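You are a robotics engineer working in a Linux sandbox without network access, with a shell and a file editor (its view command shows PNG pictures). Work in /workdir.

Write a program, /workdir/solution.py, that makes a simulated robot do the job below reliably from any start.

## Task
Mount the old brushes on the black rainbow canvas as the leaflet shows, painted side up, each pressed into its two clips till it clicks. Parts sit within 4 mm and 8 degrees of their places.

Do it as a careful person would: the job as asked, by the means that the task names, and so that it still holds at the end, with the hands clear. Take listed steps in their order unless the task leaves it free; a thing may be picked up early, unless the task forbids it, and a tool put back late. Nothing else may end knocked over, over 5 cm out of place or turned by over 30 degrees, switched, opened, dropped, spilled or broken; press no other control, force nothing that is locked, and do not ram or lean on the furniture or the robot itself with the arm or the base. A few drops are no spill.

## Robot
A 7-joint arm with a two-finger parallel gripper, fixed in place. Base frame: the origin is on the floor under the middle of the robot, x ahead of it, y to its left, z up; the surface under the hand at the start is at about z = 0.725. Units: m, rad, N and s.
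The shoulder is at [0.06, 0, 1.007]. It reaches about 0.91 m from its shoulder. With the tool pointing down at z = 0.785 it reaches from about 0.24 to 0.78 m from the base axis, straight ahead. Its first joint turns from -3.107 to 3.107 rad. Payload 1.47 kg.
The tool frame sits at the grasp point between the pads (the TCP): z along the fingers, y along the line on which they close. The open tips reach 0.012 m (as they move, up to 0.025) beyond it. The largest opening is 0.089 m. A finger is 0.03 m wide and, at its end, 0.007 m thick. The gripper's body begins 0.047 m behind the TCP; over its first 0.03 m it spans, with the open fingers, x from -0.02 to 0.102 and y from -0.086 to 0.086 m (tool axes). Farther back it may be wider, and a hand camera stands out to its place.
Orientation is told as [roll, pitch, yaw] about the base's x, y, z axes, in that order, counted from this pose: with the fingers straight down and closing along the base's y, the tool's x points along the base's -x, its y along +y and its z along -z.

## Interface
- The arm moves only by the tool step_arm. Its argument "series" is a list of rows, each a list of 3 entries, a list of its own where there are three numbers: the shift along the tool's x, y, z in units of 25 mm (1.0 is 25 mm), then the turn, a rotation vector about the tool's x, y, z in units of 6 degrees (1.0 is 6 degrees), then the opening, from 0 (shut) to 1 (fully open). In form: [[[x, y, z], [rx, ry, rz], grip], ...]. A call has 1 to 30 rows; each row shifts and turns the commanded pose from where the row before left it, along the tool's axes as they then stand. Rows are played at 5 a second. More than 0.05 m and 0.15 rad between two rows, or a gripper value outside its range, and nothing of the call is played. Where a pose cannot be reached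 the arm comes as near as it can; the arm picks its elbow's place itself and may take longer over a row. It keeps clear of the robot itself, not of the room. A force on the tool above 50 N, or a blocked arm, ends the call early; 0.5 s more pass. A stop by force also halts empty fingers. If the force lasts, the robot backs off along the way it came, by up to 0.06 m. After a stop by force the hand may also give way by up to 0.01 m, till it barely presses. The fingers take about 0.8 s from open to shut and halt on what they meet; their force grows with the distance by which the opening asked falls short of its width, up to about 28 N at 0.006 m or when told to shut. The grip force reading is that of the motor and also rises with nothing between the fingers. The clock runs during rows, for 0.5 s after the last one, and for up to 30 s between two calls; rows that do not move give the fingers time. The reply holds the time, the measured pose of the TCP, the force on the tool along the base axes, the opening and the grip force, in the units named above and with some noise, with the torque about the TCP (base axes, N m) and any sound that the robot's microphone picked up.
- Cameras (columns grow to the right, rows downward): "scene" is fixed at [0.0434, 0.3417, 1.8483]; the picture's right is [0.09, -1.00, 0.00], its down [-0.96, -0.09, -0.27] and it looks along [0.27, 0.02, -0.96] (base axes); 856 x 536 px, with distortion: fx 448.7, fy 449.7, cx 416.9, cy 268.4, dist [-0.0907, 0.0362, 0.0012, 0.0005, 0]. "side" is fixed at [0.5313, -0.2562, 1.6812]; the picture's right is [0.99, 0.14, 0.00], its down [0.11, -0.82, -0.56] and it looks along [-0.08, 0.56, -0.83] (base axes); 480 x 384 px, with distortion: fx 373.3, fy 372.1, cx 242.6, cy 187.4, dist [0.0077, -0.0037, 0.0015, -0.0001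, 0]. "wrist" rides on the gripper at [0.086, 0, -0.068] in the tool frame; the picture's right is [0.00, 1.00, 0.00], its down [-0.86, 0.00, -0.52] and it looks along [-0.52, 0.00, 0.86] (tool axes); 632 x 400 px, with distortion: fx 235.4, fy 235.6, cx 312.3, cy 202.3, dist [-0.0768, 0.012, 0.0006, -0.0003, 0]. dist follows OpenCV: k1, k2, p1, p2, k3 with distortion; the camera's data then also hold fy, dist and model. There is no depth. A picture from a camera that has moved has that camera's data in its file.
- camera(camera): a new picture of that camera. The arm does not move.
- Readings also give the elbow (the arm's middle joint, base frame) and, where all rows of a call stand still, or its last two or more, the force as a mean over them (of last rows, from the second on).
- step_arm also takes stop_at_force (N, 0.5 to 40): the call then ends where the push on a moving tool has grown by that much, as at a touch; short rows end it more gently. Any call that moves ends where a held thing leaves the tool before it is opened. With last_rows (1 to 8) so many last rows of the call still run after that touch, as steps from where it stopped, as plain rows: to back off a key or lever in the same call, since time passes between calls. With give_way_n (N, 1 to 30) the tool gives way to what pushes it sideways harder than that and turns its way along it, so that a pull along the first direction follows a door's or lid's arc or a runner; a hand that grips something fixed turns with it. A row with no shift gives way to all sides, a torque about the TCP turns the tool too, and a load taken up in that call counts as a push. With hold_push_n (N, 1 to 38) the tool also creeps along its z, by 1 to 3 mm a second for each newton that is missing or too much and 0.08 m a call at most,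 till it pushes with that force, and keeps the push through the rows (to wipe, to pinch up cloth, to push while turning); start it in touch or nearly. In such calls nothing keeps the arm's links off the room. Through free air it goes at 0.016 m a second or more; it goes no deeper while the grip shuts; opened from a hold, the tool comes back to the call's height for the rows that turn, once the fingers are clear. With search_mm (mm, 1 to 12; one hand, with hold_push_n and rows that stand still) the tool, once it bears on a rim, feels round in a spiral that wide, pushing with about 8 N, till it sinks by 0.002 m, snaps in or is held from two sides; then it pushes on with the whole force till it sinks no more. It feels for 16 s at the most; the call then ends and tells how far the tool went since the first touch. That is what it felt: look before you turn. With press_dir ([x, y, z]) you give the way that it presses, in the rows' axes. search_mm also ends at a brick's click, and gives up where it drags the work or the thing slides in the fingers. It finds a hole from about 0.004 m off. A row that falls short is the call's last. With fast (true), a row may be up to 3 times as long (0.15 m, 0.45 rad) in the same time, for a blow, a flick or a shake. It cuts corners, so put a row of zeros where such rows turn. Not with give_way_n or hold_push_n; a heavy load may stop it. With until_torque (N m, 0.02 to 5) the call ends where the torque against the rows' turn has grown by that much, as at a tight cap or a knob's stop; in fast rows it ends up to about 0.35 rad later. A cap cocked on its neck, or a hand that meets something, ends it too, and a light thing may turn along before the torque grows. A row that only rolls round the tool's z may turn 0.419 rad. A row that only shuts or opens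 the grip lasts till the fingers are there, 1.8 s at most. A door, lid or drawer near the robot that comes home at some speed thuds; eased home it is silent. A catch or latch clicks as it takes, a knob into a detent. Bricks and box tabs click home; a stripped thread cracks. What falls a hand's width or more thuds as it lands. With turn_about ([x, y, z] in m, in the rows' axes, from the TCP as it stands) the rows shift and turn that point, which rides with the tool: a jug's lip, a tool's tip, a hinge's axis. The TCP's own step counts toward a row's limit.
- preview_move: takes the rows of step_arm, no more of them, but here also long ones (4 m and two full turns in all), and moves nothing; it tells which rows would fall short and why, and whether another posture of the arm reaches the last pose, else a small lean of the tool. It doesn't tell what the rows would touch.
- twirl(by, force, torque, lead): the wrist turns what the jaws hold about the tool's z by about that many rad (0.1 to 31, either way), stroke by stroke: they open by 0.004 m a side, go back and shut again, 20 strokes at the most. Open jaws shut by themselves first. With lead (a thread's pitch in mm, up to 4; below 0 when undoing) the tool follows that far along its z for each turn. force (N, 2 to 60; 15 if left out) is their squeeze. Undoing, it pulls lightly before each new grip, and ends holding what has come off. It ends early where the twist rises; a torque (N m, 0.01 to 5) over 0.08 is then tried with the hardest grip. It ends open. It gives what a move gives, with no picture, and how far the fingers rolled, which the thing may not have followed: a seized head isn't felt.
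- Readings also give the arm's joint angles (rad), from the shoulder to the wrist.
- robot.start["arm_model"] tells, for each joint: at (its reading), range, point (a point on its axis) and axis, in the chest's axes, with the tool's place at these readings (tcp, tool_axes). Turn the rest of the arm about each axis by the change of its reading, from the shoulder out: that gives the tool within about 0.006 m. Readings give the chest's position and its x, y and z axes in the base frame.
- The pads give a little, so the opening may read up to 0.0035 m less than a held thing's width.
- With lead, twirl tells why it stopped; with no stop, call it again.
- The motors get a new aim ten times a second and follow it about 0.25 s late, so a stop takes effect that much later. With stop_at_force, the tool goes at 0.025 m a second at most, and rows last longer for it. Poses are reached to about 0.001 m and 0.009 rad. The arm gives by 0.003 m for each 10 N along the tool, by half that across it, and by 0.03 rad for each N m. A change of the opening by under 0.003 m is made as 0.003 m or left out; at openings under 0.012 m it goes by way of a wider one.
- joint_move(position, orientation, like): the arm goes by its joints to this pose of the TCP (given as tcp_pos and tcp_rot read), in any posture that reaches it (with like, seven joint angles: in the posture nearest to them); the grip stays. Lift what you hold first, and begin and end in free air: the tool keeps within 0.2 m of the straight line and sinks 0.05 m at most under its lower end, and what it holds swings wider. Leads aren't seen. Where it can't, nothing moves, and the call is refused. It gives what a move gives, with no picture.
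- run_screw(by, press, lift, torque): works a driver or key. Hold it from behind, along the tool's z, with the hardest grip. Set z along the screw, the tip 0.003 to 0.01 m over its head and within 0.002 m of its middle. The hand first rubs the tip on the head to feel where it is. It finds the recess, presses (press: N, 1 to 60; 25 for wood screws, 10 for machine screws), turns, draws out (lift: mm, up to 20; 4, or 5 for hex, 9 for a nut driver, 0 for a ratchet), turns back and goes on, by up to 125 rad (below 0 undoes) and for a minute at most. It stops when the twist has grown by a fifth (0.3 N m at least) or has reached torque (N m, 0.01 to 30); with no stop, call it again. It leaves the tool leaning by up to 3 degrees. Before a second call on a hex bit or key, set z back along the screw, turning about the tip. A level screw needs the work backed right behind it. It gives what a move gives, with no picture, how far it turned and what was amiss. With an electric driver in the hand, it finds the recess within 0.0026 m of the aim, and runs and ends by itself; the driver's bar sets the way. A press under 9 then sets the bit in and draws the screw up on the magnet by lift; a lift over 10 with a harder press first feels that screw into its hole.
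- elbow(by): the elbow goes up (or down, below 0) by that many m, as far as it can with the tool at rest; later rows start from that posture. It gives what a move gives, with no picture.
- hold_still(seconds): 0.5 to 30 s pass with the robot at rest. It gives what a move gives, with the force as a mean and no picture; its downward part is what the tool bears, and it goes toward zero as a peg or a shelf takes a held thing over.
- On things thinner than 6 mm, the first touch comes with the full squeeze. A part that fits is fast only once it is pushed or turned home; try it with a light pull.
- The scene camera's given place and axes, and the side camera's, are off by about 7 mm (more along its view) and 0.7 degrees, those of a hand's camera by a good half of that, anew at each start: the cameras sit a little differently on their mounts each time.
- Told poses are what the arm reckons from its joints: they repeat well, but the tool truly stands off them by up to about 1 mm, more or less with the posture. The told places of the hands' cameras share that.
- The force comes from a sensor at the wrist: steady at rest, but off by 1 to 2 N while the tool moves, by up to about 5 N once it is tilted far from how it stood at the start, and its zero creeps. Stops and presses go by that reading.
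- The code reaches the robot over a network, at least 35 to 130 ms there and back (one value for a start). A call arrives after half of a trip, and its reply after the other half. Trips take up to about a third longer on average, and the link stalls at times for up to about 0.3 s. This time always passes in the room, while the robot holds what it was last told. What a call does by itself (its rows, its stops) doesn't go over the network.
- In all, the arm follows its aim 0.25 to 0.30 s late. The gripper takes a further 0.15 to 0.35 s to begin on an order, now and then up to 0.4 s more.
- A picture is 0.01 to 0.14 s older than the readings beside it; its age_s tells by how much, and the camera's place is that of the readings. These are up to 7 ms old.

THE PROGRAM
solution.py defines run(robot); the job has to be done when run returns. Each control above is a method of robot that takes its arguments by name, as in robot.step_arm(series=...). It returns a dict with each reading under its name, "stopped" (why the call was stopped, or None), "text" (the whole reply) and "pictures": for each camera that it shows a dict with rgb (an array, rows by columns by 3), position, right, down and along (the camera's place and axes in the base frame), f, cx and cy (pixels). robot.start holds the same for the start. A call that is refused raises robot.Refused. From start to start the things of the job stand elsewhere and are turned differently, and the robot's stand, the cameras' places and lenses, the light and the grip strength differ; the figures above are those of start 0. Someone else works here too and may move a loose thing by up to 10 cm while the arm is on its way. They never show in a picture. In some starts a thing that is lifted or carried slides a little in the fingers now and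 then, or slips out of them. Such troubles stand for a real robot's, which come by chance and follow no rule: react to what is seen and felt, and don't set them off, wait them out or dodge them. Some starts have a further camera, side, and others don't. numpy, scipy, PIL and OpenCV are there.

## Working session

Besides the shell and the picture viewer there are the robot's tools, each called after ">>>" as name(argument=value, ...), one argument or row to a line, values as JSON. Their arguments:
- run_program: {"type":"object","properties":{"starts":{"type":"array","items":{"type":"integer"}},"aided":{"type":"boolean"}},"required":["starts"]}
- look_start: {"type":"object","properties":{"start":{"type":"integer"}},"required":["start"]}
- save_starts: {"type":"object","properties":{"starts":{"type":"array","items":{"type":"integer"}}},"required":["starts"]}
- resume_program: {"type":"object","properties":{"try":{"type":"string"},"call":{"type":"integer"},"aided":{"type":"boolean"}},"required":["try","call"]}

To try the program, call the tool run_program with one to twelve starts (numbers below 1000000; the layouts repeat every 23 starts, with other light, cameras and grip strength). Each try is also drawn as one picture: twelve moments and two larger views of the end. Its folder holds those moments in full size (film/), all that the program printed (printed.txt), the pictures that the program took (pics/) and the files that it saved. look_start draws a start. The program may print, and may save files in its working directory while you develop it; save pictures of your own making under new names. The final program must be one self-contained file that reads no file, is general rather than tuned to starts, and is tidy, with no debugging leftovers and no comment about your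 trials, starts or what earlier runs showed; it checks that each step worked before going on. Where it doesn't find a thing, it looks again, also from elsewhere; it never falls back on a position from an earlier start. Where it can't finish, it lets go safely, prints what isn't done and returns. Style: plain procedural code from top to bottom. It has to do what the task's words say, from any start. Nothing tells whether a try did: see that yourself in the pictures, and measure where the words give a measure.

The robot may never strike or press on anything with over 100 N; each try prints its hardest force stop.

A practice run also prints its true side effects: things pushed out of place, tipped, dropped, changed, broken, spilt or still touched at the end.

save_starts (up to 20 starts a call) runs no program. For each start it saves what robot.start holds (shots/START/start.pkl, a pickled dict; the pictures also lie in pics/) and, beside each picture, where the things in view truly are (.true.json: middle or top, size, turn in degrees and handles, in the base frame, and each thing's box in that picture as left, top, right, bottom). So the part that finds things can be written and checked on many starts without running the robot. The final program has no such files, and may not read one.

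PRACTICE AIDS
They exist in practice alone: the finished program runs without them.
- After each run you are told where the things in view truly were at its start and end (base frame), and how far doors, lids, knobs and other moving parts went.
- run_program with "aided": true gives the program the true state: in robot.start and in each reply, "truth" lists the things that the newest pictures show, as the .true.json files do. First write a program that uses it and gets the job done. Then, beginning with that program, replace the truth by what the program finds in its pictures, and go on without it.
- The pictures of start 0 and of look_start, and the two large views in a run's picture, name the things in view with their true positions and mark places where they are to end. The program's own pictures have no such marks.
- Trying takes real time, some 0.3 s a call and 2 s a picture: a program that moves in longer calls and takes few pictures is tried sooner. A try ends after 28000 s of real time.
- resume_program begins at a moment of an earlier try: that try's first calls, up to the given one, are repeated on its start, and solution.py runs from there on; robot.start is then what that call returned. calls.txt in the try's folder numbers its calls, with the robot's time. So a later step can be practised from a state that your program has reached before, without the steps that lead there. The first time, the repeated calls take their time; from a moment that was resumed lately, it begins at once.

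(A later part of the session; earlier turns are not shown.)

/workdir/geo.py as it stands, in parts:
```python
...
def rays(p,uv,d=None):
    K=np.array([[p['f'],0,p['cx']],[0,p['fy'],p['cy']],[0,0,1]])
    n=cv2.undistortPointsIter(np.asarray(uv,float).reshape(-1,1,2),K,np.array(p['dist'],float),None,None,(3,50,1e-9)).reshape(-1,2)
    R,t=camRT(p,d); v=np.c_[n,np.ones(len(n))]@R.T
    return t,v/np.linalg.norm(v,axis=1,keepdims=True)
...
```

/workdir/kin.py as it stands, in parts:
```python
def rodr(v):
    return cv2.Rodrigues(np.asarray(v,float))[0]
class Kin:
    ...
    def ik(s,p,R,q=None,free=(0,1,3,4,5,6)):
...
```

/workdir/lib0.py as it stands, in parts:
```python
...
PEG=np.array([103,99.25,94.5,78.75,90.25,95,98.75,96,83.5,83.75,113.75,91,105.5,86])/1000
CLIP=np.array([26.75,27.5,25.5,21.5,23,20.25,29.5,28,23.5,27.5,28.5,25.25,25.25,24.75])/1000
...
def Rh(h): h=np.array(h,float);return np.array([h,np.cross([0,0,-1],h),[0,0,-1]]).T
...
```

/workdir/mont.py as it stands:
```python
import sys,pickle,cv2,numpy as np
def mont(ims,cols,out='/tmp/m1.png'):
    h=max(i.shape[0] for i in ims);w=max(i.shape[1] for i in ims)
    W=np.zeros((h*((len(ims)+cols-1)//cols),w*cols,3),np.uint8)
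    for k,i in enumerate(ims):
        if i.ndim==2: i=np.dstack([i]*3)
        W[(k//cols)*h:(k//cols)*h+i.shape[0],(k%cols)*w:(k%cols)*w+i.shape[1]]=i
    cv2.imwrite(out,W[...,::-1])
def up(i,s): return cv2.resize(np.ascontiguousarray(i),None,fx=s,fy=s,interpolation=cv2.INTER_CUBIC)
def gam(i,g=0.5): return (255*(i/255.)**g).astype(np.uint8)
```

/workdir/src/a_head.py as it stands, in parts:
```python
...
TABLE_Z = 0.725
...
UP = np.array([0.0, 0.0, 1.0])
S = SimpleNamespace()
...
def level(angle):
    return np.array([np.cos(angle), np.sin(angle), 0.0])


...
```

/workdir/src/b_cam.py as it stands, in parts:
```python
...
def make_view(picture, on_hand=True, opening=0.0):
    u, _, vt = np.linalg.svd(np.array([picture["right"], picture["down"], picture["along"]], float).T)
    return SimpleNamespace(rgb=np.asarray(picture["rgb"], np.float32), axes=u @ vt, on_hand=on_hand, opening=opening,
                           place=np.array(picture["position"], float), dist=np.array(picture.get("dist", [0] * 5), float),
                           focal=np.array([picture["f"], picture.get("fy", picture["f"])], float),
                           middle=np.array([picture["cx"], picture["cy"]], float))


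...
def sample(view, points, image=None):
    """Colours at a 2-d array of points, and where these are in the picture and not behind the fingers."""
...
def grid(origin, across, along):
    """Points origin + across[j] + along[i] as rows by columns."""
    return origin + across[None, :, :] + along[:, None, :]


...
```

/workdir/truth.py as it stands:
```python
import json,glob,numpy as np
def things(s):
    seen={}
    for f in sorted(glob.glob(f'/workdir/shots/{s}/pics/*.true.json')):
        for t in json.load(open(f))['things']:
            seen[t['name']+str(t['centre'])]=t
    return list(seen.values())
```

```bash
cd /workdir && cat > r2.py <<'E'
from geo import *
from truth import *
exec(open('kin.py').read())
K=Kin(pickle.load(open('shots/0/start.pkl','rb')))
N=['flat green','pointed green','flat yellow','pointed yellow','pointed orange','flat orange','flat red','pointed red','flat pink','pointed pink','pointed purple','flat purple','pointed blue','flat blue']
for s in range(23):
    T=things(s);t=[t for t in T if 'canvas' in t['name']][0]
    c=np.array(t['centre']);y=np.radians(t['yaw']);u=np.array([np.cos(y),np.sin(y),0]);v=np.cross([0,0,1],u)
    for i,n in enumerate(N):
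        b=[b for b in T if b['name']==n+' brush'][0]
        a=np.radians(b['yaw']);h=np.array([-np.sin(a),np.cos(a),0]);L=b['size'][1]
        off=PEG[i]-.0053-CLIP[i]+.029
        g=np.array(b['centre'])+h*(L/2-off);rad=g-[.06,0,g[2]];r=np.linalg.norm(rad);rad/=r
        if r>0.70 or r<0.25:
            for lean in (range(0,40) if r>.5 else range(0,-30,-1)):
                R=rodr(np.cross(rad,[0,0,1])*np.radians(lean))@Rh(h)
                q,e=K.ik(g-R[:,2]*.02,R)
                if e<2e-4 and q[3]>0.12: break
            print(s,n,'r %.3f z %.3f tilt %d lean %d'%(r,g[2],b['tilt'],lean),'psi_rel %d'%np.degrees(np.arctan2(np.cross(rad,h)[2],rad@h)),'uv',((g-c)@u).round(2),((g-c)@v).round(2),q.round(2))
E
python r2.py
```

```text
0 pointed orange r 0.728 z 0.749 tilt 0 lean 1 psi_rel -78 uv 0.42 0.09 [0.23 1.32 0.   0.52 0.   1.29 1.36]
0 flat orange r 0.721 z 0.749 tilt 0 lean 0 psi_rel 64 uv -0.34 0.13 [ 1.33  1.25  0.    0.63  0.    1.26 -1.13]
0 pointed purple r 0.769 z 0.731 tilt 0 lean 10 psi_rel 99 uv 0.35 0.18 [ 0.38  1.38  0.    0.5   0.    1.09 -1.73]
0 pointed blue r 0.762 z 0.749 tilt 0 lean 9 psi_rel 66 uv -0.34 0.18 [ 1.3   1.29  0.    0.61  0.    1.09 -1.16]
1 flat green r 0.229 z 0.731 tilt 0 lean 0 psi_rel 54 uv -0.19 -0.19 [ 0.55 -0.24  0.    3.09 -0.    0.29 -0.95]
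1 pointed orange r 0.746 z 0.740 tilt 7 lean 5 psi_rel -3 uv 0.37 0.23 [-0.64  1.33  0.    0.54  0.    1.18  0.06]
2 pointed orange r 0.754 z 0.749 tilt 0 lean 7 psi_rel -43 uv 0.37 0.18 [-0.67  1.29  0.    0.59  0.    1.13  0.76]
2 flat red r 0.200 z 0.731 tilt 0 lean -3 psi_rel -98 uv -0.13 -0.18 [ 0.   -0.33  0.    3.15 -0.    0.38  1.72]
2 flat pink r 0.723 z 0.749 tilt 0 lean 0 psi_rel -41 uv 0.37 0.14 [-0.71  1.29  0.    0.56  0.    1.29  0.72]
2 pointed purple r 0.795 z 0.731 tilt 0 lean 17 psi_rel 140 uv 0.39 0.22 [-0.66  1.36  0.    0.58  0.    0.9  -2.45]
3 flat red r 0.751 z 0.731 tilt 0 lean 6 psi_rel -131 uv -0.34 0.17 [1.38 1.36 0.   0.52 0.   1.16 2.3 ]
3 pointed blue r 0.708 z 0.749 tilt 0 lean 0 psi_rel 43 uv -0.32 0.13 [ 1.4   1.13  0.    0.87  0.    1.15 -0.77]
4 pointed orange r 0.732 z 0.749 tilt 0 lean 2 psi_rel -57 uv 0.35 0.15 [0.14 1.29 0.   0.57 0.   1.24 1.  ]
4 flat pink r 0.811 z 0.731 tilt 0 lean 21 psi_rel -69 uv 0.38 0.23 [0.17 1.38 0.   0.57 0.   0.82 1.22]
4 pointed blue r 0.756 z 0.731 tilt 0 lean 7 psi_rel -44 uv -0.4 0.23 [1.21 1.38 0.   0.48 0.   1.16 0.78]
5 flat orange r 0.757 z 0.731 tilt 0 lean 8 psi_rel 65 uv -0.34 0.22 [ 0.53  1.31  0.    0.62  0.    1.07 -1.15]
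5 flat pink r 0.719 z 0.731 tilt 0 lean 0 psi_rel -44 uv 0.38 0.21 [-0.49  1.25  0.    0.68  0.    1.2   0.78]
6 pointed orange r 0.741 z 0.731 tilt 0 lean 4 psi_rel -39 uv 0.36 0.19 [-0.69  1.32  0.    0.58  0.    1.17  0.69]
7 flat orange r 0.709 z 0.731 tilt 0 lean 0 psi_rel -116 uv -0.4 0.17 [0.61 1.17 0.   0.84 0.   1.13 2.03]
8 flat green r 0.717 z 0.731 tilt 0 lean 0 psi_rel -120 uv -0.42 0.22 [1.29 1.24 0.   0.72 0.   1.19 2.11]
8 pointed orange r 0.783 z 0.731 tilt 0 lean 14 psi_rel -55 uv 0.35 0.26 [0.22 1.35 0.   0.59 0.   0.96 0.97]
8 pointed purple r 0.743 z 0.731 tilt 0 lean 4 psi_rel -54 uv 0.33 0.22 [0.22 1.4  0.   0.43 0.   1.24 0.95]
9 pointed orange r 0.810 z 0.731 tilt 0 lean 21 psi_rel -72 uv 0.42 0.24 [-0.71  1.38  0.    0.59  0.    0.81  1.26]
9 flat pink r 0.721 z 0.749 tilt 0 lean 0 psi_rel -55 uv 0.38 0.15 [-0.75  1.27  0.    0.61  0.    1.27  0.97]
10 pointed yellow r 0.725 z 0.740 tilt 8 lean 0 psi_rel 127 uv 0.43 0.11 [ 0.12  1.39  0.    0.4   0.    1.35 -2.23]
10 pointed orange r 0.765 z 0.731 tilt 0 lean 9 psi_rel 141 uv 0.36 0.2 [ 0.27  1.42  0.    0.42  0.    1.14 -2.47]
11 pointed orange r 0.700 z 0.749 tilt 0 lean 0 psi_rel -69 uv 0.34 0.14 [0.34 1.08 0.   0.96 0.   1.11 1.21]
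11 flat orange r 0.718 z 0.749 tilt 0 lean 0 psi_rel 59 uv -0.35 0.12 [ 1.36  1.21  0.    0.71  0.    1.22 -1.04]
11 flat pink r 0.780 z 0.731 tilt 0 lean 13 psi_rel -86 uv 0.37 0.21 [0.35 1.35 0.   0.58 0.   0.99 1.52]
11 pointed blue r 0.757 z 0.749 tilt 0 lean 7 psi_rel 61 uv -0.35 0.17 [ 1.32  1.4   0.    0.4   0.    1.22 -1.07]
12 pointed orange r 0.783 z 0.740 tilt 14 lean 14 psi_rel 167 uv 0.36 0.21 [ 0.18  1.32  0.    0.6   0.    0.97 -2.93]
12 pointed blue r 0.720 z 0.731 tilt 0 lean 0 psi_rel 70 uv -0.36 0.2 [ 1.17  1.27  0.    0.66  0.    1.21 -1.24]
13 pointed orange r 0.778 z 0.731 tilt 0 lean 12 psi_rel -72 uv 0.37 0.17 [0.34 1.43 0.   0.42 0.   1.08 1.27]
13 flat orange r 0.820 z 0.731 tilt 0 lean 23 psi_rel -118 uv -0.35 0.21 [ 1.27  1.44  0.    0.48 -0.    0.82  2.08]
13 pointed blue r 0.757 z 0.749 tilt 1 lean 7 psi_rel 40 uv -0.37 0.13 [ 1.34  1.36  0.    0.48  0.    1.19 -0.7 ]
14 flat green r 0.249 z 0.731 tilt 0 lean 0 psi_rel 86 uv -0.05 -0.18 [ 0.14 -0.17  0.    3.03 -0.    0.29 -1.5 ]
14 pointed orange r 0.703 z 0.742 tilt 8 lean 0 psi_rel -57 uv 0.41 0.13 [-0.65  1.11  0.    0.92  0.    1.11  1.01]
14 flat purple r 0.751 z 0.731 tilt 0 lean 6 psi_rel -39 uv 0.33 0.24 [-0.48  1.36  0.    0.52  0.    1.16  0.69]
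15 pointed green r 0.754 z 0.731 tilt 0 lean 7 psi_rel 43 uv -0.37 0.18 [ 1.33  1.32  0.    0.59  0.    1.11 -0.76]
15 pointed orange r 0.760 z 0.734 tilt 4 lean 8 psi_rel 35 uv 0.31 0.25 [ 0.38  1.37  0.    0.5   0.    1.13 -0.61]
15 flat pink r 0.742 z 0.731 tilt 0 lean 4 psi_rel -152 uv 0.4 0.19 [0.25 1.34 0.   0.54 0.   1.19 2.66]
15 pointed blue r 0.701 z 0.749 tilt 0 lean 0 psi_rel 61 uv -0.38 0.11 [ 1.39  1.08  0.    0.94  0.    1.11 -1.07]
16 pointed orange r 0.797 z 0.731 tilt 0 lean 17 psi_rel -57 uv 0.35 0.23 [0.22 1.39 0.   0.53 0.   0.92 1.  ]
16 pointed purple r 0.780 z 0.731 tilt 0 lean 13 psi_rel 127 uv 0.38 0.18 [ 0.15  1.35  0.    0.57  0.    0.99 -2.22]
16 pointed blue r 0.760 z 0.735 tilt 88 lean 8 psi_rel -102 uv -0.39 0.26 [1.2  1.35 0.   0.54 0.   1.12 1.78]
17 pointed orange r 0.743 z 0.731 tilt 0 lean 4 psi_rel 40 uv 0.43 0.24 [-0.55  1.37  0.    0.49  0.    1.21 -0.71]
17 flat orange r 0.754 z 0.731 tilt 0 lean 7 psi_rel 113 uv -0.43 0.2 [ 0.66  1.33  0.    0.58  0.    1.11 -1.99]
17 flat pink r 0.714 z 0.731 tilt 0 lean 0 psi_rel 1 uv 0.32 0.26 [-0.41  1.21  0.    0.77  0.    1.16 -0.02]
17 pointed blue r 0.763 z 0.735 tilt 3 lean 9 psi_rel 148 uv -0.32 0.28 [ 0.48  1.33  0.    0.58  0.    1.08 -2.59]
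18 pointed yellow r 0.198 z 0.731 tilt 0 lean -3 psi_rel -84 uv 0.16 -0.2 [-0.19 -0.34  0.    3.15 -0.    0.38  1.47]
18 pointed blue r 0.812 z 0.731 tilt 0 lean 21 psi_rel 122 uv -0.38 0.25 [ 0.71  1.42  0.    0.51  0.    0.85 -2.14]
19 flat orange r 0.792 z 0.731 tilt 0 lean 16 psi_rel 11 uv -0.33 0.24 [ 0.48  1.35  0.    0.59  0.    0.92 -0.21]
19 flat purple r 0.752 z 0.731 tilt 0 lean 6 psi_rel -51 uv 0.35 0.2 [-0.43  1.39  0.    0.46  0.    1.19  0.89]
19 pointed blue r 0.713 z 0.749 tilt 0 lean 0 psi_rel 46 uv -0.33 0.15 [ 0.53  1.17  0.    0.78  0.    1.19 -0.81]
20 pointed orange r 0.739 z 0.749 tilt 0 lean 3 psi_rel -49 uv 0.35 0.19 [-0.68  1.39  0.    0.4   0.    1.3   0.86]
21 flat orange r 0.722 z 0.731 tilt 0 lean 0 psi_rel 28 uv -0.33 0.24 [ 0.55  1.3   0.    0.59  0.    1.25 -0.5 ]
```

```bash
cd /workdir && cat > v4.py <<'E'
from geo import *
for s in range(23):
    st=pickle.load(open(f'shots/{s}/start.pkl','rb'))
    print(s,list(st['pictures']),st['tcp_pos'],st['joint angles'],st['pictures']['scene']['position'].round(2))
ims=[]
for s in (17,20,19,12):
    st=pickle.load(open(f'shots/{s}/start.pkl','rb'))
    ims.append(st['pictures']['scene']['rgb'])
mont(ims,2)
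E
python v4.py
```

```text
0 ['scene', 'wrist', 'side'] [0.2283, 0.4642, 1.042] [1.175, 0.047, 0.051, 1.77, -0.003, 1.323, -1.916] [0.04 0.34 1.85]
1 ['scene', 'wrist', 'side'] [0.4682, -0.2555, 1.0161] [-0.539, 0.016, -0.019, 1.881, 0.0, 1.246, 2.583] [ 0.47 -0.15  1.89]
2 ['scene', 'wrist', 'side'] [0.4361, 0.2489, 1.0051] [0.585, -0.084, 0.002, 2.026, 0.0, 1.201, -2.555] [ 0.13 -0.38  1.87]
3 ['scene', 'wrist', 'side'] [0.0431, 0.4324, 1.0583] [1.59, -0.159, 0.017, 1.951, 0.003, 1.347, -1.536] [0.19 0.45 1.9 ]
4 ['scene', 'wrist', 'side'] [0.4173, 0.3328, 1.0387] [0.721, 0.031, 0.028, 1.798, 0.0, 1.314, -2.389] [0.16 0.05 1.88]
5 ['scene', 'wrist', 'side'] [0.3887, 0.1537, 1.0651] [1.299, -0.531, -0.658, 2.133, -0.321, 1.45, -2.393] [ 0.15 -0.08  1.9 ]
6 ['scene', 'wrist', 'side'] [0.4447, 0.0542, 0.9993] [1.504, -0.768, -1.054, 2.201, -0.658, 1.424, -2.426] [ 0.59 -0.08  2.27]
7 ['scene', 'wrist', 'side'] [0.4325, 0.2546, 1.0217] [0.6, -0.091, 0.0, 1.984, 0.0, 1.248, -2.541] [0.56 0.21 2.25]
8 ['scene', 'wrist', 'side'] [0.4314, 0.0301, 1.0237] [1.417, -0.813, -0.972, 2.185, -0.646, 1.51, -2.464] [ 0.28 -0.1   1.9 ]
9 ['scene', 'wrist', 'side'] [0.4357, -0.3086, 1.0093] [-1.173, 0.037, 0.494, 1.883, -0.019, 1.229, 2.47] [ 0.15 -0.22  1.91]
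10 ['scene', 'wrist', 'side'] [0.4617, -0.03, 0.9933] [1.426, 1.084, -2.03, 2.131, 0.922, 1.656, 2.293] [0.14 0.15 1.88]
11 ['scene', 'wrist', 'side'] [0.0497, 0.3735, 1.0228] [1.58, -0.354, 0.017, 2.234, 0.005, 1.26, -1.55] [0.52 0.28 1.89]
12 ['scene', 'wrist', 'side'] [0.2467, 0.4225, 1.0551] [1.101, -0.061, 0.051, 1.855, 0.003, 1.347, -1.99] [0.38 0.6  2.19]
13 ['scene', 'wrist', 'side'] [0.377, 0.1065, 1.0734] [1.176, -0.639, -0.609, 2.18, -0.349, 1.513, -2.454] [0.33 0.18 1.91]
14 ['scene', 'wrist', 'side'] [0.3702, 0.1278, 1.072] [1.201, -0.62, -0.586, 2.183, -0.328, 1.497, -2.41] [ 0.04 -0.04  2.21]
15 ['scene', 'wrist', 'side'] [0.213, 0.4515, 1.031] [1.223, -0.009, 0.021, 1.866, 0.0, 1.283, -1.897] [ 0.04 -0.    2.17]
16 ['scene', 'wrist', 'side'] [0.2979, 0.321, 1.0491] [0.918, -0.271, 0.012, 2.086, 0.003, 1.326, -2.211] [0.5  0.31 1.91]
17 ['scene', 'wrist', 'side'] [0.4135, 0.1392, 1.0408] [1.354, -0.515, -0.785, 2.152, -0.363, 1.382, -2.433] [0.72 0.23 1.86]
18 ['scene', 'wrist', 'side'] [0.4491, -0.1128, 0.9887] [-1.799, -0.874, 1.145, 2.157, 0.778, 1.48, 2.208] [0.25 0.06 2.27]
19 ['scene', 'wrist', 'side'] [0.5321, -0.0274, 1.0139] [1.798, -0.993, -1.258, 1.847, -0.932, 1.67, -2.513] [0.76 0.03 1.88]
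20 ['scene', 'wrist', 'side'] [0.462, 0.2691, 0.9698] [0.443, 0.045, 0.148, 1.981, -0.007, 1.115, -2.545] [ 0.45 -0.36  2.25]
21 ['scene', 'wrist', 'side'] [0.4274, 0.2705, 1.0463] [0.641, -0.079, -0.005, 1.901, 0.0, 1.318, -2.505] [ 0.39 -0.3   1.85]
22 ['scene', 'wrist', 'side'] [0.456, -0.0803, 1.0485] [-1.679, -0.777, 1.054, 2.023, 0.654, 1.571, 2.361] [-0.17  0.21  2.17]
```

View /tmp/m1.png

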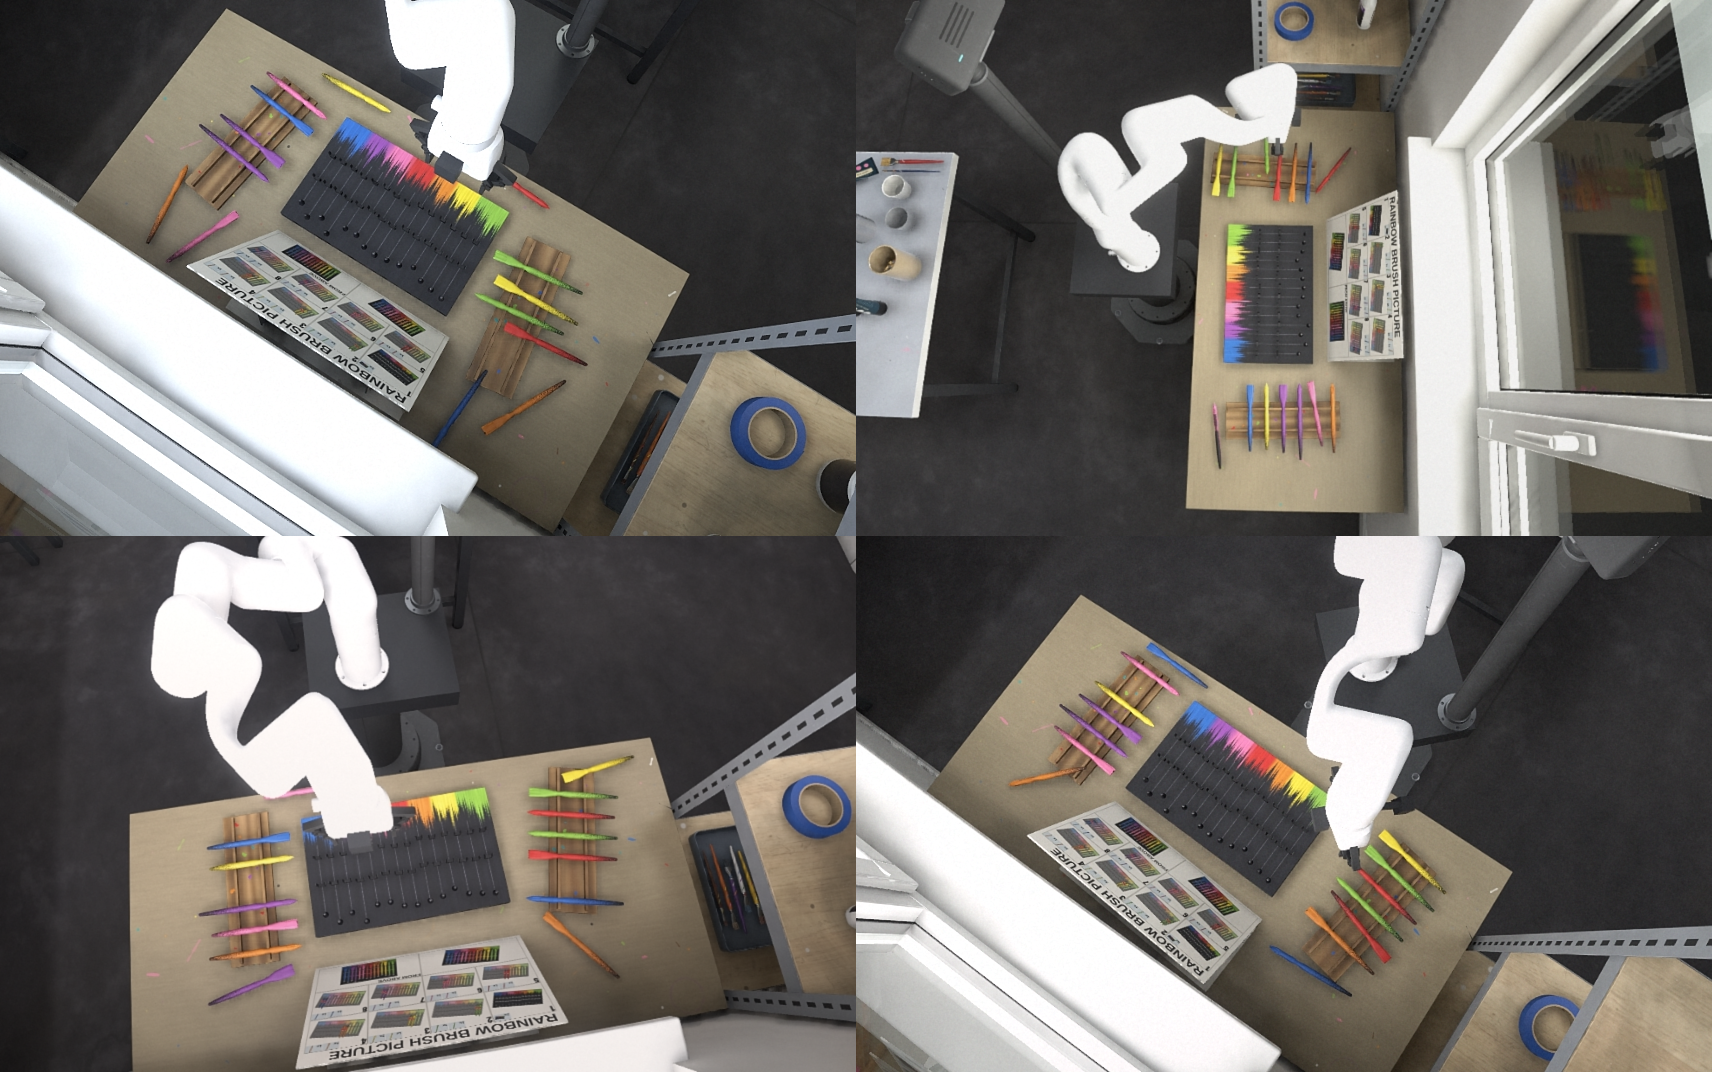

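```bash
cd /workdir && cat > v5.py <<'E'
from geo import *
from truth import *
D={17:((689,274),(226,9),(472,475),(559,530)),20:((357,108),(330,507),(551,138),(550,512)),19:((651,202),(130,278),(683,482),None),12:((655,335),(225,59),(424,512),None)}
A=np.zeros((3,3));b=np.zeros(3)
for s,(nl,nr,sc,far) in D.items():
    p=pickle.load(open(f'shots/{s}/start.pkl','rb'))['pictures']['scene']
    def on(uv):
        t,v=rays(p,[uv]);return t+v[0]*(0.725-t[2])/v[0,2]
    a,c=on(nl),on(nr);ex=(c-a)/np.linalg.norm(c-a);ey=np.cross([0,0,1],ex);R=np.array([ex,ey,[0,0,1]]);a[2]=0
    t,v=rays(p,[sc]);t=R@(t-a);v=R@v[0]
    cv=[t_ for t_ in things(s) if 'canvas' in t_['name']][0]
    print(s,'len',np.linalg.norm(c-a),'far',far and R@(on(far)-a),'canvas',R@(np.array(cv['centre'])-a),np.degrees(np.arctan2(ex[1],ex[0]))-cv['yaw'],'cam',t,v,'robot',R@(np.array([.06,0,0])-a))
    M=np.eye(3)-np.outer(v,v);A+=M;b+=M@t
print(np.linalg.solve(A,b))
E
python v5.py; python - <<'E'
import pickle,sys
sys.path.insert(0,'/workdir')
from mont import *
ims=[]
for s in (17,20,19,12,0,9):
    st=pickle.load(open(f'/workdir/shots/{s}/start.pkl','rb'))
    ims.append(st['pictures']['side']['rgb'])
mont(ims,3)
E
```

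```text
17 len 1.4051414244138745 far [-0.0109  0.5856  0.725 ] canvas [0.5752 0.2171 0.744 ] -0.04149140775092519 cam [0.3792 0.4786 1.8569] [-0.1666  0.0919 -0.9817] robot [ 0.6135 -0.1779  0.    ]
20 len 1.3993661800717738 far [1.1872 0.6083 0.725 ] canvas [0.5814 0.2243 0.744 ] -1.1233735063603234 cam [0.832  0.2259 2.2466] [-0.4325  0.2267 -0.8727] robot [ 0.4771 -0.1678  0.    ]
19 len 1.3951615758715603 far None canvas [0.6164 0.1991 0.744 ] -0.865861172751508 cam [0.6122 0.4262 1.8788] [-0.4025  0.1353 -0.9054] robot [ 0.6443 -0.274   0.    ]
12 len 1.397206490429956 far None canvas [0.6243 0.2113 0.744 ] 2.5484538180788334 cam [0.353  0.4171 2.1859] [-0.0918  0.1185 -0.9887] robot [ 0.5429 -0.2369  0.    ]
[0.2428 0.5487 1.049 ]
```

View /tmp/m1.png

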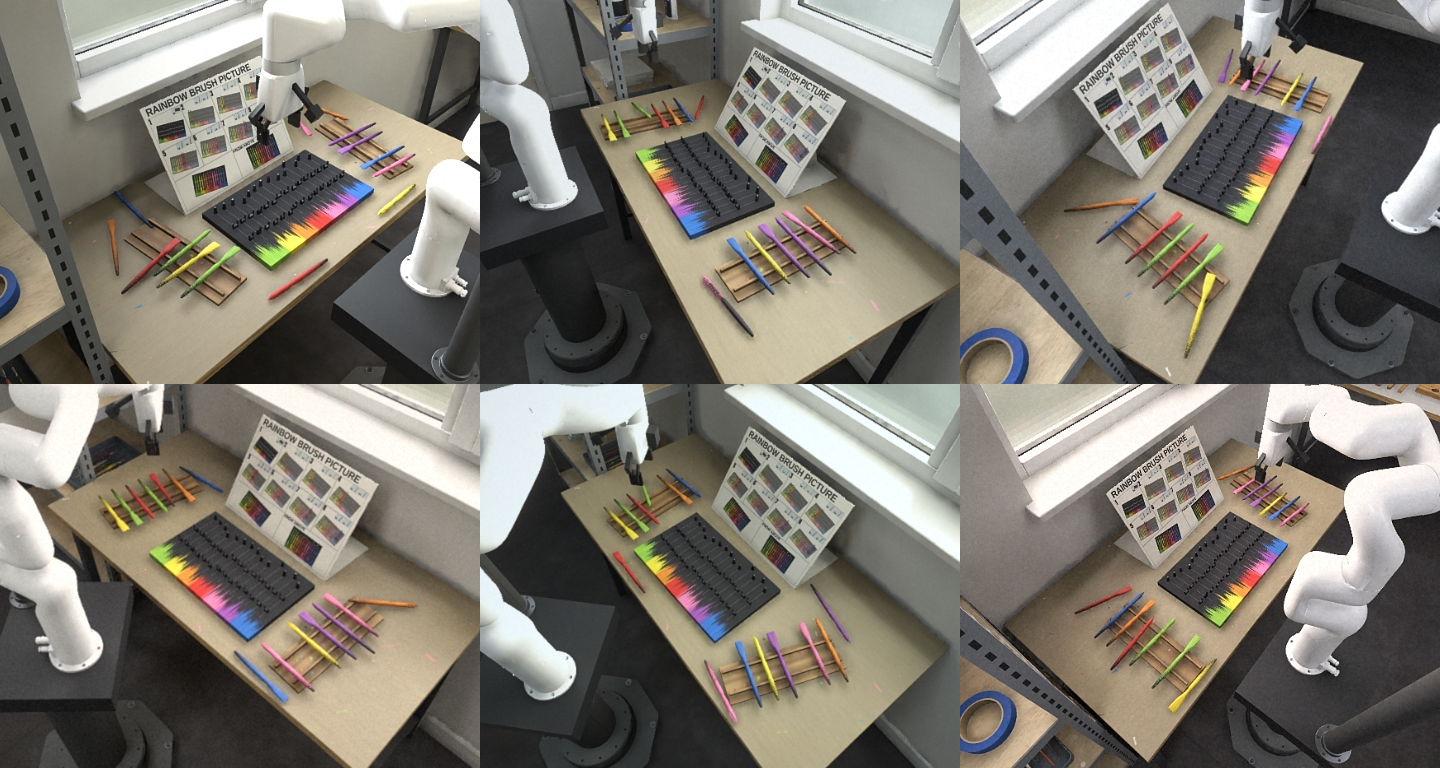

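```bash
cd /workdir && cat > v6.py <<'E'
import pickle,time,sys
exec(open('src/a_head.py').read()+open('src/b_cam.py').read()+open('src/c_canvas.py').read())
from mont import *
from truth import things
cal=pickle.load(open('cal009.pkl','rb'))
s=27
L=pickle.load(open(f'runs/009_start{s}/log.pkl','rb'))
W=[make_view(r['pictures']['wrist'],True,a['gripper_width']) for n,c,r,a in L if c=='wrist']
S.canvas,S.mount=cal[s]
t=[t for t in things(4) if 'leaflet' in t['name']][0];print(t)
y=np.radians(t['yaw']);eu,ev=level(y),level(y+np.pi/2)
o=np.array([*t['centre'][:2],TABLE_Z])-ev*t['size'][1]/2
sl=ev*np.sin(np.radians(20))+UP*np.cos(np.radians(20))
ims=[]
for w in (W[0],W[2],W[3],W[7]):
    P=grid(o,np.outer(np.arange(-250,250)*.001,eu),np.outer(np.arange(300,-20,-1)*.001,sl))
    im=sample(w,P)[0].astype(np.uint8)
    for x in range(50,500,50): im[::4,x]=(255,0,0)
    for x in range(0,320,50): im[x,::4]=(255,0,0)
    ims.append(im)
mont([up(i,1.6) for i in ims],2)
E
python v6.py; grep -h "^go" runs/008_start22/printed.txt | head -20 | cut -c1-170
```

```text
{'name': 'brush picture leaflet', 'centre': [0.599, 0.463, 0.858], 'size': [0.42, 0.193, 0.265], 'yaw': -44.0, 'tilt': 0, 'foot_top_z': [0.725, 0.99], 'box': [272, 104, 638, 355]}
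go [0.4478 0.411  0.849 ] err [0.8437 0.4149 0.6   ] [-0.3763  0.2421  0.0921] None [0.4, 0.0, -0.4] 0.0266 []
go [0.4478 0.411  0.7695] err [0.8437 0.2149 0.2   ] [-0.1277  0.0998 -0.0217] None [0.2, 0.0, 0.2] 0.0266 []
go [0.4478 0.411  0.849 ] err [0.0437 0.1149 0.4   ] [-0.1276  0.0999 -0.079 ] None [0.2, 0.5, 0.4] 0.0119 []
go [0.4337 0.1835 0.8385] err [-0.05 -0.2   0.2 ] [-0.     -0.1146 -0.034 ] None [-0.2, 0.1, 0.2] 0.0119 []
go [0.4337 0.1792 0.7821] err [0.65   0.4622 0.848 ] [-0.0824 -0.1147  0.0912] None [0.0, 0.1, -0.4] 0.0119 []
go [0.4337 0.1792 0.7786] err [-0.05    0.3622  1.448 ] [-0.0825 -0.      0.0233] None [-2.4, -0.6, 3.1] 0.0119 []
go [0.4337 0.1792 0.7931] err [ 0.45    0.1622 -0.252 ] [-0.1971  0.0002 -0.0913] None [-0.2, 0.0, -0.7] 0.018 []
go [0.4337 0.1835 0.8285] err [0.05 0.1  0.5 ] [ 0.229  -0.2867 -0.0907] None [0.3, -0.1, -0.2] 0.018 []
go [0.4337 0.0535 0.798 ] err [ 0.05 -0.7   0.5 ] [0.    0.    0.034] None [0.0, 0.2, -0.3] 0.018 []
go [0.4337 0.3135 0.798 ] err [ 0.35 -0.1   0.3 ] [-0.2293 -0.1143 -0.1488] None [0.0, -0.1, 0.0] 0.018 []
go [0.4337 0.1835 0.8285] err [-0.35 -0.7   0.4 ] [-0.     -0.0573 -0.0233] None [-0.3, 0.1, -0.4] 0.018 []
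go [0.4337 0.1835 0.7935] err [ 0.95 -0.2   0.2 ] [-0.1146 -0.0573 -0.0234] None [0.5, 0.0, 0.2] 0.018 []
go [0.4337 0.1835 0.7785] err [ 0.05 -0.2   0.  ] [-0.1146  0.     -0.034 ] None [0.4, -0.1, 0.0] 0.018 []
go [0.4337 0.1835 0.7825] err [ 0.35 -0.1   0.3 ] [-0.1146 -0.1146 -0.0341] None [0.3, -0.1, -0.3] 0.0119 []
go [0.4337 0.1772 0.7815] err [ 0.55   -0.3652  0.2033] [ 0.22   -0.2292 -0.0229] None [-0.7, 0.0, -0.7] 0.0119 []
go [0.4337 0.1772 0.778 ] err [ 0.55   -0.5652  1.0033] [ 0.1056 -0.2291  0.0915] None [-0.7, -0.1, 0.4] 0.0119 []
go [0.4337 0.1772 0.7925] err [ 0.35   -0.1652  0.4033] [ 0.1056 -0.2291  0.0915] None [-0.2, -0.4, -0.3] 0.018 []
go [0.4337 0.1835 0.8285] err [ 0.45 -0.7   0.6 ] [ 0.1144 -0.2866 -0.091 ] None [0.2, 0.1, -0.3] 0.018 []
go [0.4337 0.0535 0.798 ] err [-0.05 -0.6   0.6 ] [ 0.2864 -0.172  -0.0335] None [0.4, 0.3, 0.0] 0.018 []
go [0.4337 0.3135 0.798 ] err [ 0.75 -1.2   0.4 ] [ 0.1146 -0.1146  0.0235] None [0.1, -0.1, 0.1] 0.018 []
```

View /tmp/m1.png

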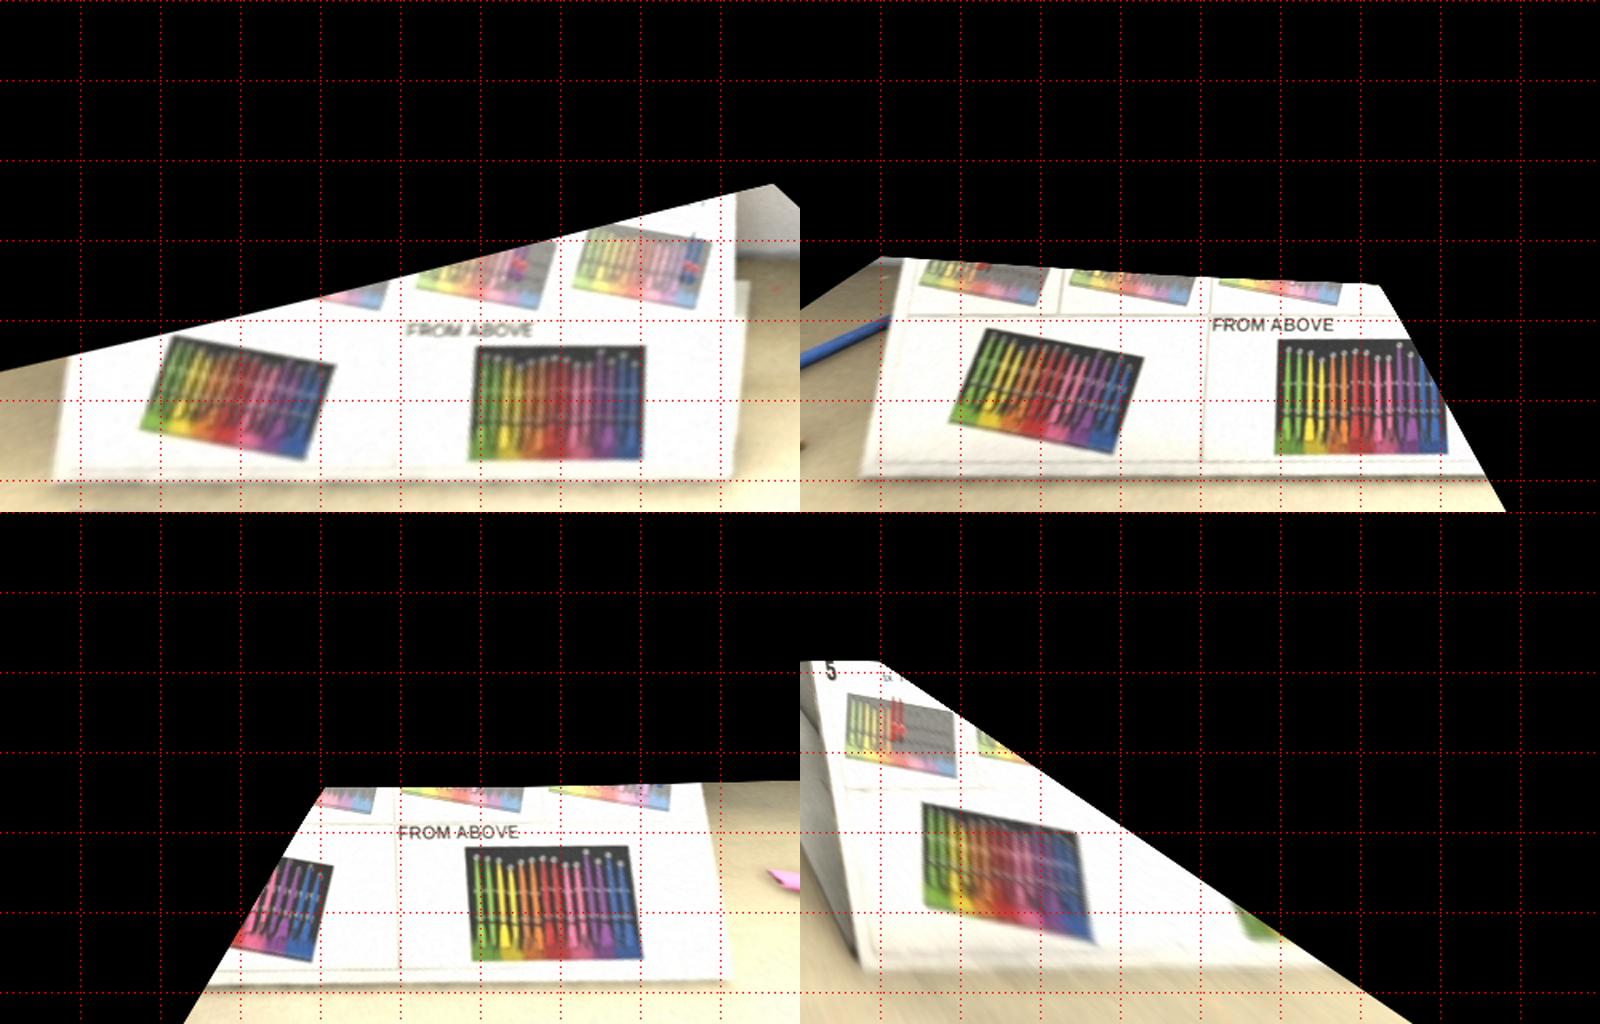

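```bash
cd /workdir && sed -i 's/np.radians(20)/np.radians(28)/g' v6.py && python v6.py
```

```text
{'name': 'brush picture leaflet', 'centre': [0.599, 0.463, 0.858], 'size': [0.42, 0.193, 0.265], 'yaw': -44.0, 'tilt': 0, 'foot_top_z': [0.725, 0.99], 'box': [272, 104, 638, 355]}
```

View /tmp/m1.png

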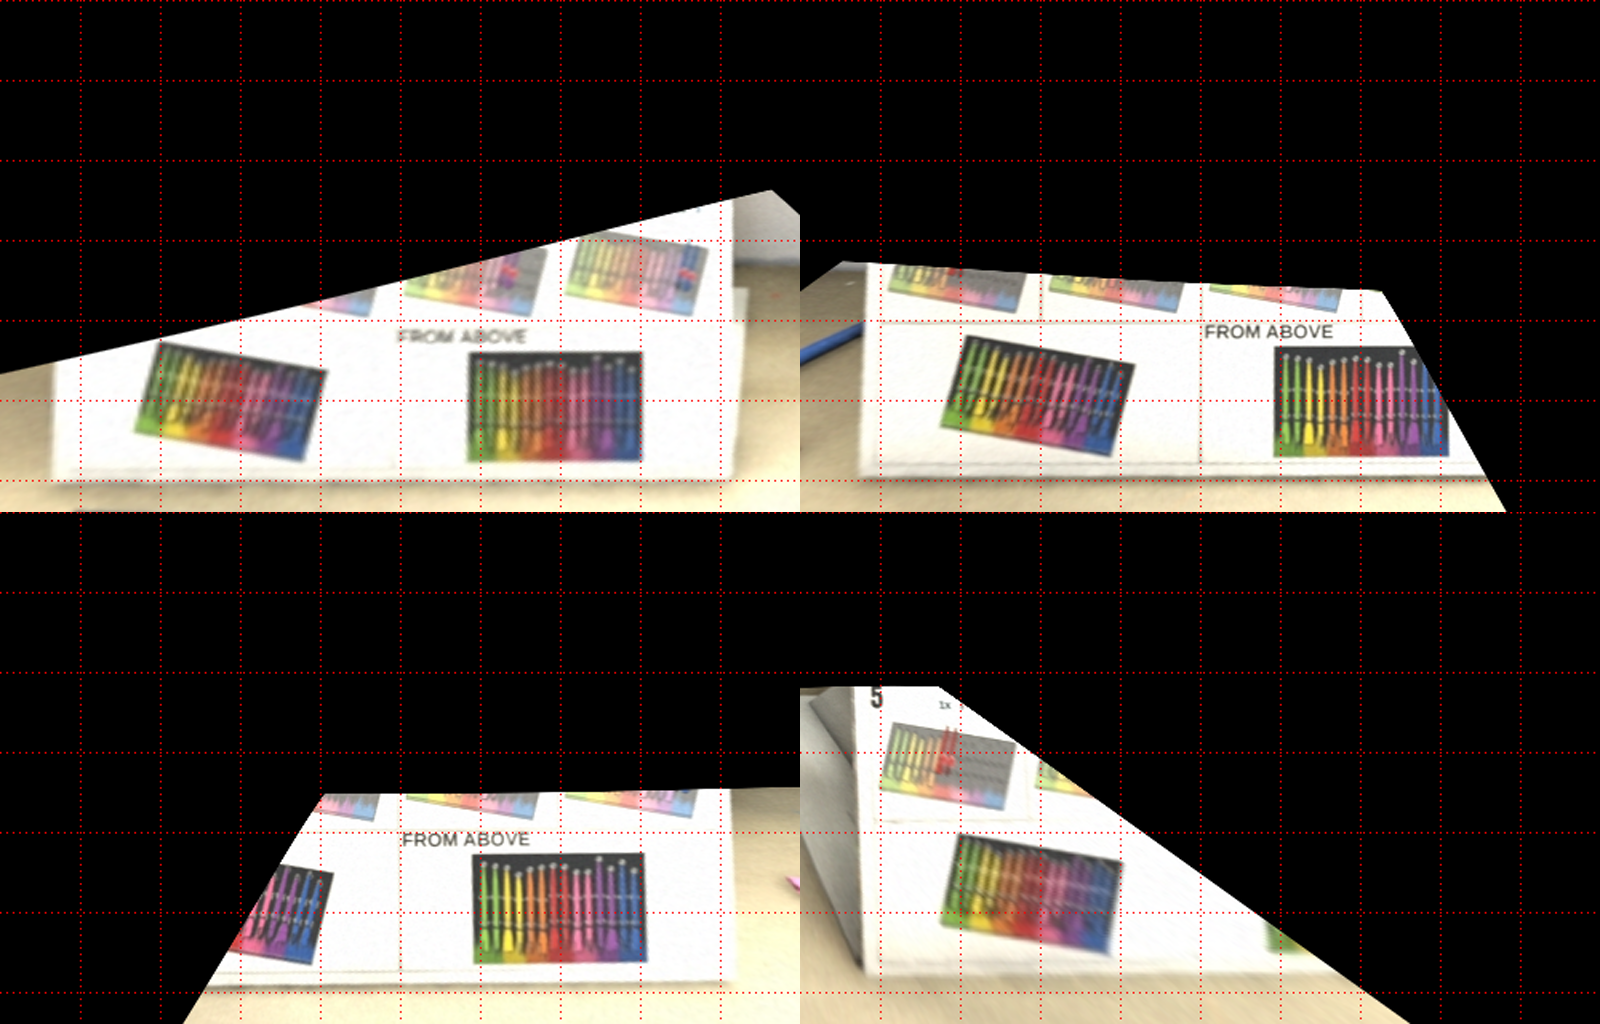

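```bash
cd /workdir && cat ex4.py | tail -45; ls runs; grep -h -i -E "press|snap" runs/006_start22/printed.txt | head -30 | cut -c1-200
```

```text
def run(robot):
    a=A(robot)
    T={}
    for t in robot.start['truth']: T[t['name']]=t
    K=Kin(robot.start)
    t=max([t for t in T.values() if t['name'].endswith('brush')],key=lambda t:t['tilt']);print(t)
    c=np.array(t['centre']);y=np.radians(t['yaw']);h=np.array([-np.sin(y),np.cos(y),0]);L=t['size'][1]
    rad=np.array([c[0]-.06,c[1],0]);rr=np.linalg.norm(rad);rad/=rr
    p=np.r_[c[:2]-rad[:2]*max(0.05,rr-0.5),1.0]
    a.jm(p,Rh(rad),K.ik(p,Rh(rad))[0])
    if rr>0.7:
        R=rodr(np.cross(rad,[0,0,1])*np.radians(28))@Rh(rad)
    else: R=Rh(rad)
    s=np.cross([0,0,1],h)
    if s@rad<0: s=-s
    if rr<0.7:
        R=Rh(s)
        for off in (0.0,0.05,0.11):
            a.go(c+s*(off-0.086)+[0,0,0.05],R);a.snap('x')
        a.go(c+[0,0,0.15],R)
        hh=h if h@rad>0 else -h
        a.go(c+[0,0,0.08],Rh(hh));a.snap('x')
        a.go(c+[0,0,0.035],Rh(hh));a.snap('x')
    else:
        for off in (-0.12,-0.08):
            a.go(c+rad*off+[0,0,0.06],R);a.snap('x')
    a.save()
003_start22
004_start22
005_start22
006_start22
007_start0
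007_start16
007_start20
007_start8
007_start9
008_start22
009_start23
009_start24
009_start25
009_start26
009_start27
009_start28
009_start29
009_start30
009_start31
009_start32
009_start33
009_start34
go [0.4335 0.1835 0.777 ] err [ 1.2  0.  10.1] [ 0.2294  0.1142 -0.2061] None [-6.8, -2.9, 20.5] 0.0 ['heard: snap']
go [0.4355 0.0485 0.783 ] err [ 1.6 -0.3  4.6] [ 0.2286 -0.3442 -0.2052] None [-0.8, 0.5, 9.3] 0.0 ['heard: snap']
go [0.434  0.0215 0.777 ] err [ 0.5 -0.5 10.2] [ 0.4011 -0.0011 -0.3204] None [-8.2, 0.2, 24.3] 0.0 ['heard: snap', 'stops so far: 1, the hardest at 51 N']
```

```bash
cd /workdir && cat ex3.py | tail -40; tail -32 runs/006_start22/printed.txt | cut -c1-170
```

```text
def run(robot):
    a=A(robot)
    a.jm([0.40,0.035,1.0],RR(0,0,180),[0,0,0,1.9,0,1.3,0])
    T=a.snap('c','scene')
    for i,name,off in ((1,'pointed green brush',0),(6,'flat red brush',-0.002),(7,'pointed red brush',0.002)):
        t=find(T,name)[0];c=np.array(t['centre']);y=np.radians(t['yaw']);h=np.array([-np.sin(y),np.cos(y),0]);L=t['size'][1]
        G=0.09
        g=c+h*(L/2-G)
        a.go(g+[0,0,0.1],Rh(h),grip=0.3)
        a.go(g+[0,0,0.0195],Rh(h),step=0.015)
        a.g(0)
        a.go(g+[0,0,0.1],Rh(h))
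        v=np.array([1.,0,0]);u=np.array([0,-1.,0])
        lane=np.array([0.435,0.035,0.743])+u*(i-6.5)*0.027
        tip=lane+v*(PEG[i]-0.006+off)
        p=tip-v*G
        a.go(p+[0,0,0.10],Rh(v))
        a.go(p+[0,0,0.05],Rh(v));print(tb(a.snap('over'),name))
        a.go(p+[0,0,0.028],Rh(v),stop_at_force=5);print(tb(a.snap('down'),name))
        a.g(0.2);print(tb(a.snap('open'),name))
        m=lane+v*(CLIP[i]-0.029)
        a.go(p+[0,0,0.06],Rh(v));a.g(0)
        a.go(m+[0,0,0.05],Rh(v))
        for z in np.arange(0.046,0.015,-0.003):
            a.go(m+[0,0,z],Rh(v));print(tb(a.snap('press'),name))
            if a.r['ft_force'][2]>42 or a.r['stopped']:break
        a.go(m+[0,0,0.10],Rh(v));print(tb(a.snap('over'),name))
    a.save()
go [0.4023 0.4075 0.849 ] err [ 0.0703  0.541  -0.4   ] [-0.1706 -0.0213  0.2076] None [0.6, -0.1, -0.1] 0.0266 ['stops so far: 1, the hardest at 51 N']
go [0.4023 0.4075 0.7685] err [ 0.9703  0.641  -0.1   ] [ 0.014  -0.1137  0.0357] None [0.5, -0.1, 0.5] 0.0266 ['stops so far: 1, the hardest at 51 N']
grip 0.0119 27.9 [0.403, 0.4078, 0.7682] 63.7
go [0.4023 0.4075 0.849 ] err [-0.4297 -0.259  -0.1   ] [-0.1137 -0.014   0.0357] None [0.6, 0.0, 0.0] 0.0119 ['stops so far: 1, the hardest at 51 N']
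go [0.437  0.0215 0.843 ] err [-0.3 -0.  -0.1] [-0.1721  0.229   0.0916] None [0.0, -0.2, -0.5] 0.0119 ['stops so far: 1, the hardest at 51 N']
go [0.437  0.0215 0.793 ] err [ 1.   0.1 -0.7] [-0.115   0.229   0.2061] None [0.4, 0.1, -0.2] 0.0119 ['stops so far: 1, the hardest at 51 N']
[([0.432, 0.021, 0.773], -90.0, 0, [0.767, 0.779])]
go [0.437  0.0215 0.771 ] err [0.7 0.9 5.7] [-0.115   0.229   0.2061] stopped in row 1: the force on the tool changed by as much as was asked; the commanded pose now lies
[([0.432, 0.022, 0.758], -90.0, 1, [0.75, 0.766])]
grip 0.0176 0.1 [0.4374, 0.0221, 0.7768] 72.3
[([0.432, 0.023, 0.758], -90.0, 1, [0.75, 0.766])]
go [0.437  0.0215 0.803 ] err [-1.3 -0.5 -0.2] [ 0.1708 -0.4015 -0.3198] None [0.4, -0.2, -0.1] 0.0176 ['stops so far: 1, the hardest at 51 N']
grip 0.0 22.9 [0.4358, 0.0211, 0.8028] 74.7
go [0.434  0.0215 0.793 ] err [-0.9 -0.9  0.1] [ 0.1708 -0.4015 -0.3198] None [0.0, 0.0, -0.1] 0.0 ['stops so far: 1, the hardest at 51 N']
go [0.434  0.0215 0.789 ] err [-0.4 -0.5 -0.2] [ 0.1708 -0.4015 -0.3198] None [0.3, 0.0, 0.2] 0.0 ['stops so far: 1, the hardest at 51 N']
[([0.432, 0.023, 0.758], -90.0, 1, [0.75, 0.766])]
go [0.434  0.0215 0.786 ] err [ 0.4 -0.7  2.5] [ 0.1708 -0.4015 -0.3198] None [-0.7, 0.1, 5.5] 0.0 ['stops so far: 1, the hardest at 51 N']
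[([0.432, 0.023, 0.758], -90.0, 1, [0.75, 0.766])]
go [0.434  0.0215 0.783 ] err [ 0.7 -0.5  5.4] [ 0.1708 -0.4015 -0.3198] None [-1.9, -0.4, 10.5] 0.0 ['stops so far: 1, the hardest at 51 N']
[([0.433, 0.023, 0.758], -90.0, 2, [0.75, 0.766])]
go [0.434  0.0215 0.78  ] err [ 0.9 -0.2  8.1] [ 0.2862 -0.1724 -0.2054] None [-4.8, -0.8, 17.5] 0.0 ['stops so far: 1, the hardest at 51 N']
[([0.433, 0.023, 0.758], -90.0, 2, [0.75, 0.765])]
go [0.434  0.0215 0.777 ] err [ 0.5 -0.5 10.2] [ 0.4011 -0.0011 -0.3204] None [-8.2, 0.2, 24.3] 0.0 ['heard: snap', 'stops so far: 1, the hardest at 51 N']
[([0.432, 0.023, 0.757], -90.0, 1, [0.75, 0.764])]
go [0.434  0.0215 0.774 ] err [ 0.5 -0.4 13.1] [ 0.2868  0.1714 -0.2063] None [-10.2, -1.5, 30.1] 0.0 ['stops so far: 1, the hardest at 51 N']
[([0.432, 0.023, 0.757], -90.0, 1, [0.75, 0.764])]
go [0.434  0.0215 0.771 ] err [ 0.8 -0.4 16.1] [ 0.4016  0.2858 -0.2068] None [-13.2, -1.9, 38.0] 0.0 ['stops so far: 1, the hardest at 51 N']
[([0.432, 0.023, 0.757], -90.0, 1, [0.75, 0.764])]
go [0.434  0.0215 0.768 ] err [ 1.7 -0.4 18.9] [ 0.4016  0.2858 -0.2068] None [-13.9, -1.8, 44.3] 0.0 ['stops so far: 1, the hardest at 51 N']
[([0.433, 0.023, 0.757], -90.0, 1, [0.75, 0.764])]
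go [0.434  0.0215 0.843 ] err [-1.4 -0.4 -0.6] [ 0.2281 -0.4017 -0.3196] None [0.1, -0.2, -0.4] 0.0 ['stops so far: 1, the hardest at 51 N']
[([0.433, 0.023, 0.757], -90.0, 0, [0.751, 0.763])]
```

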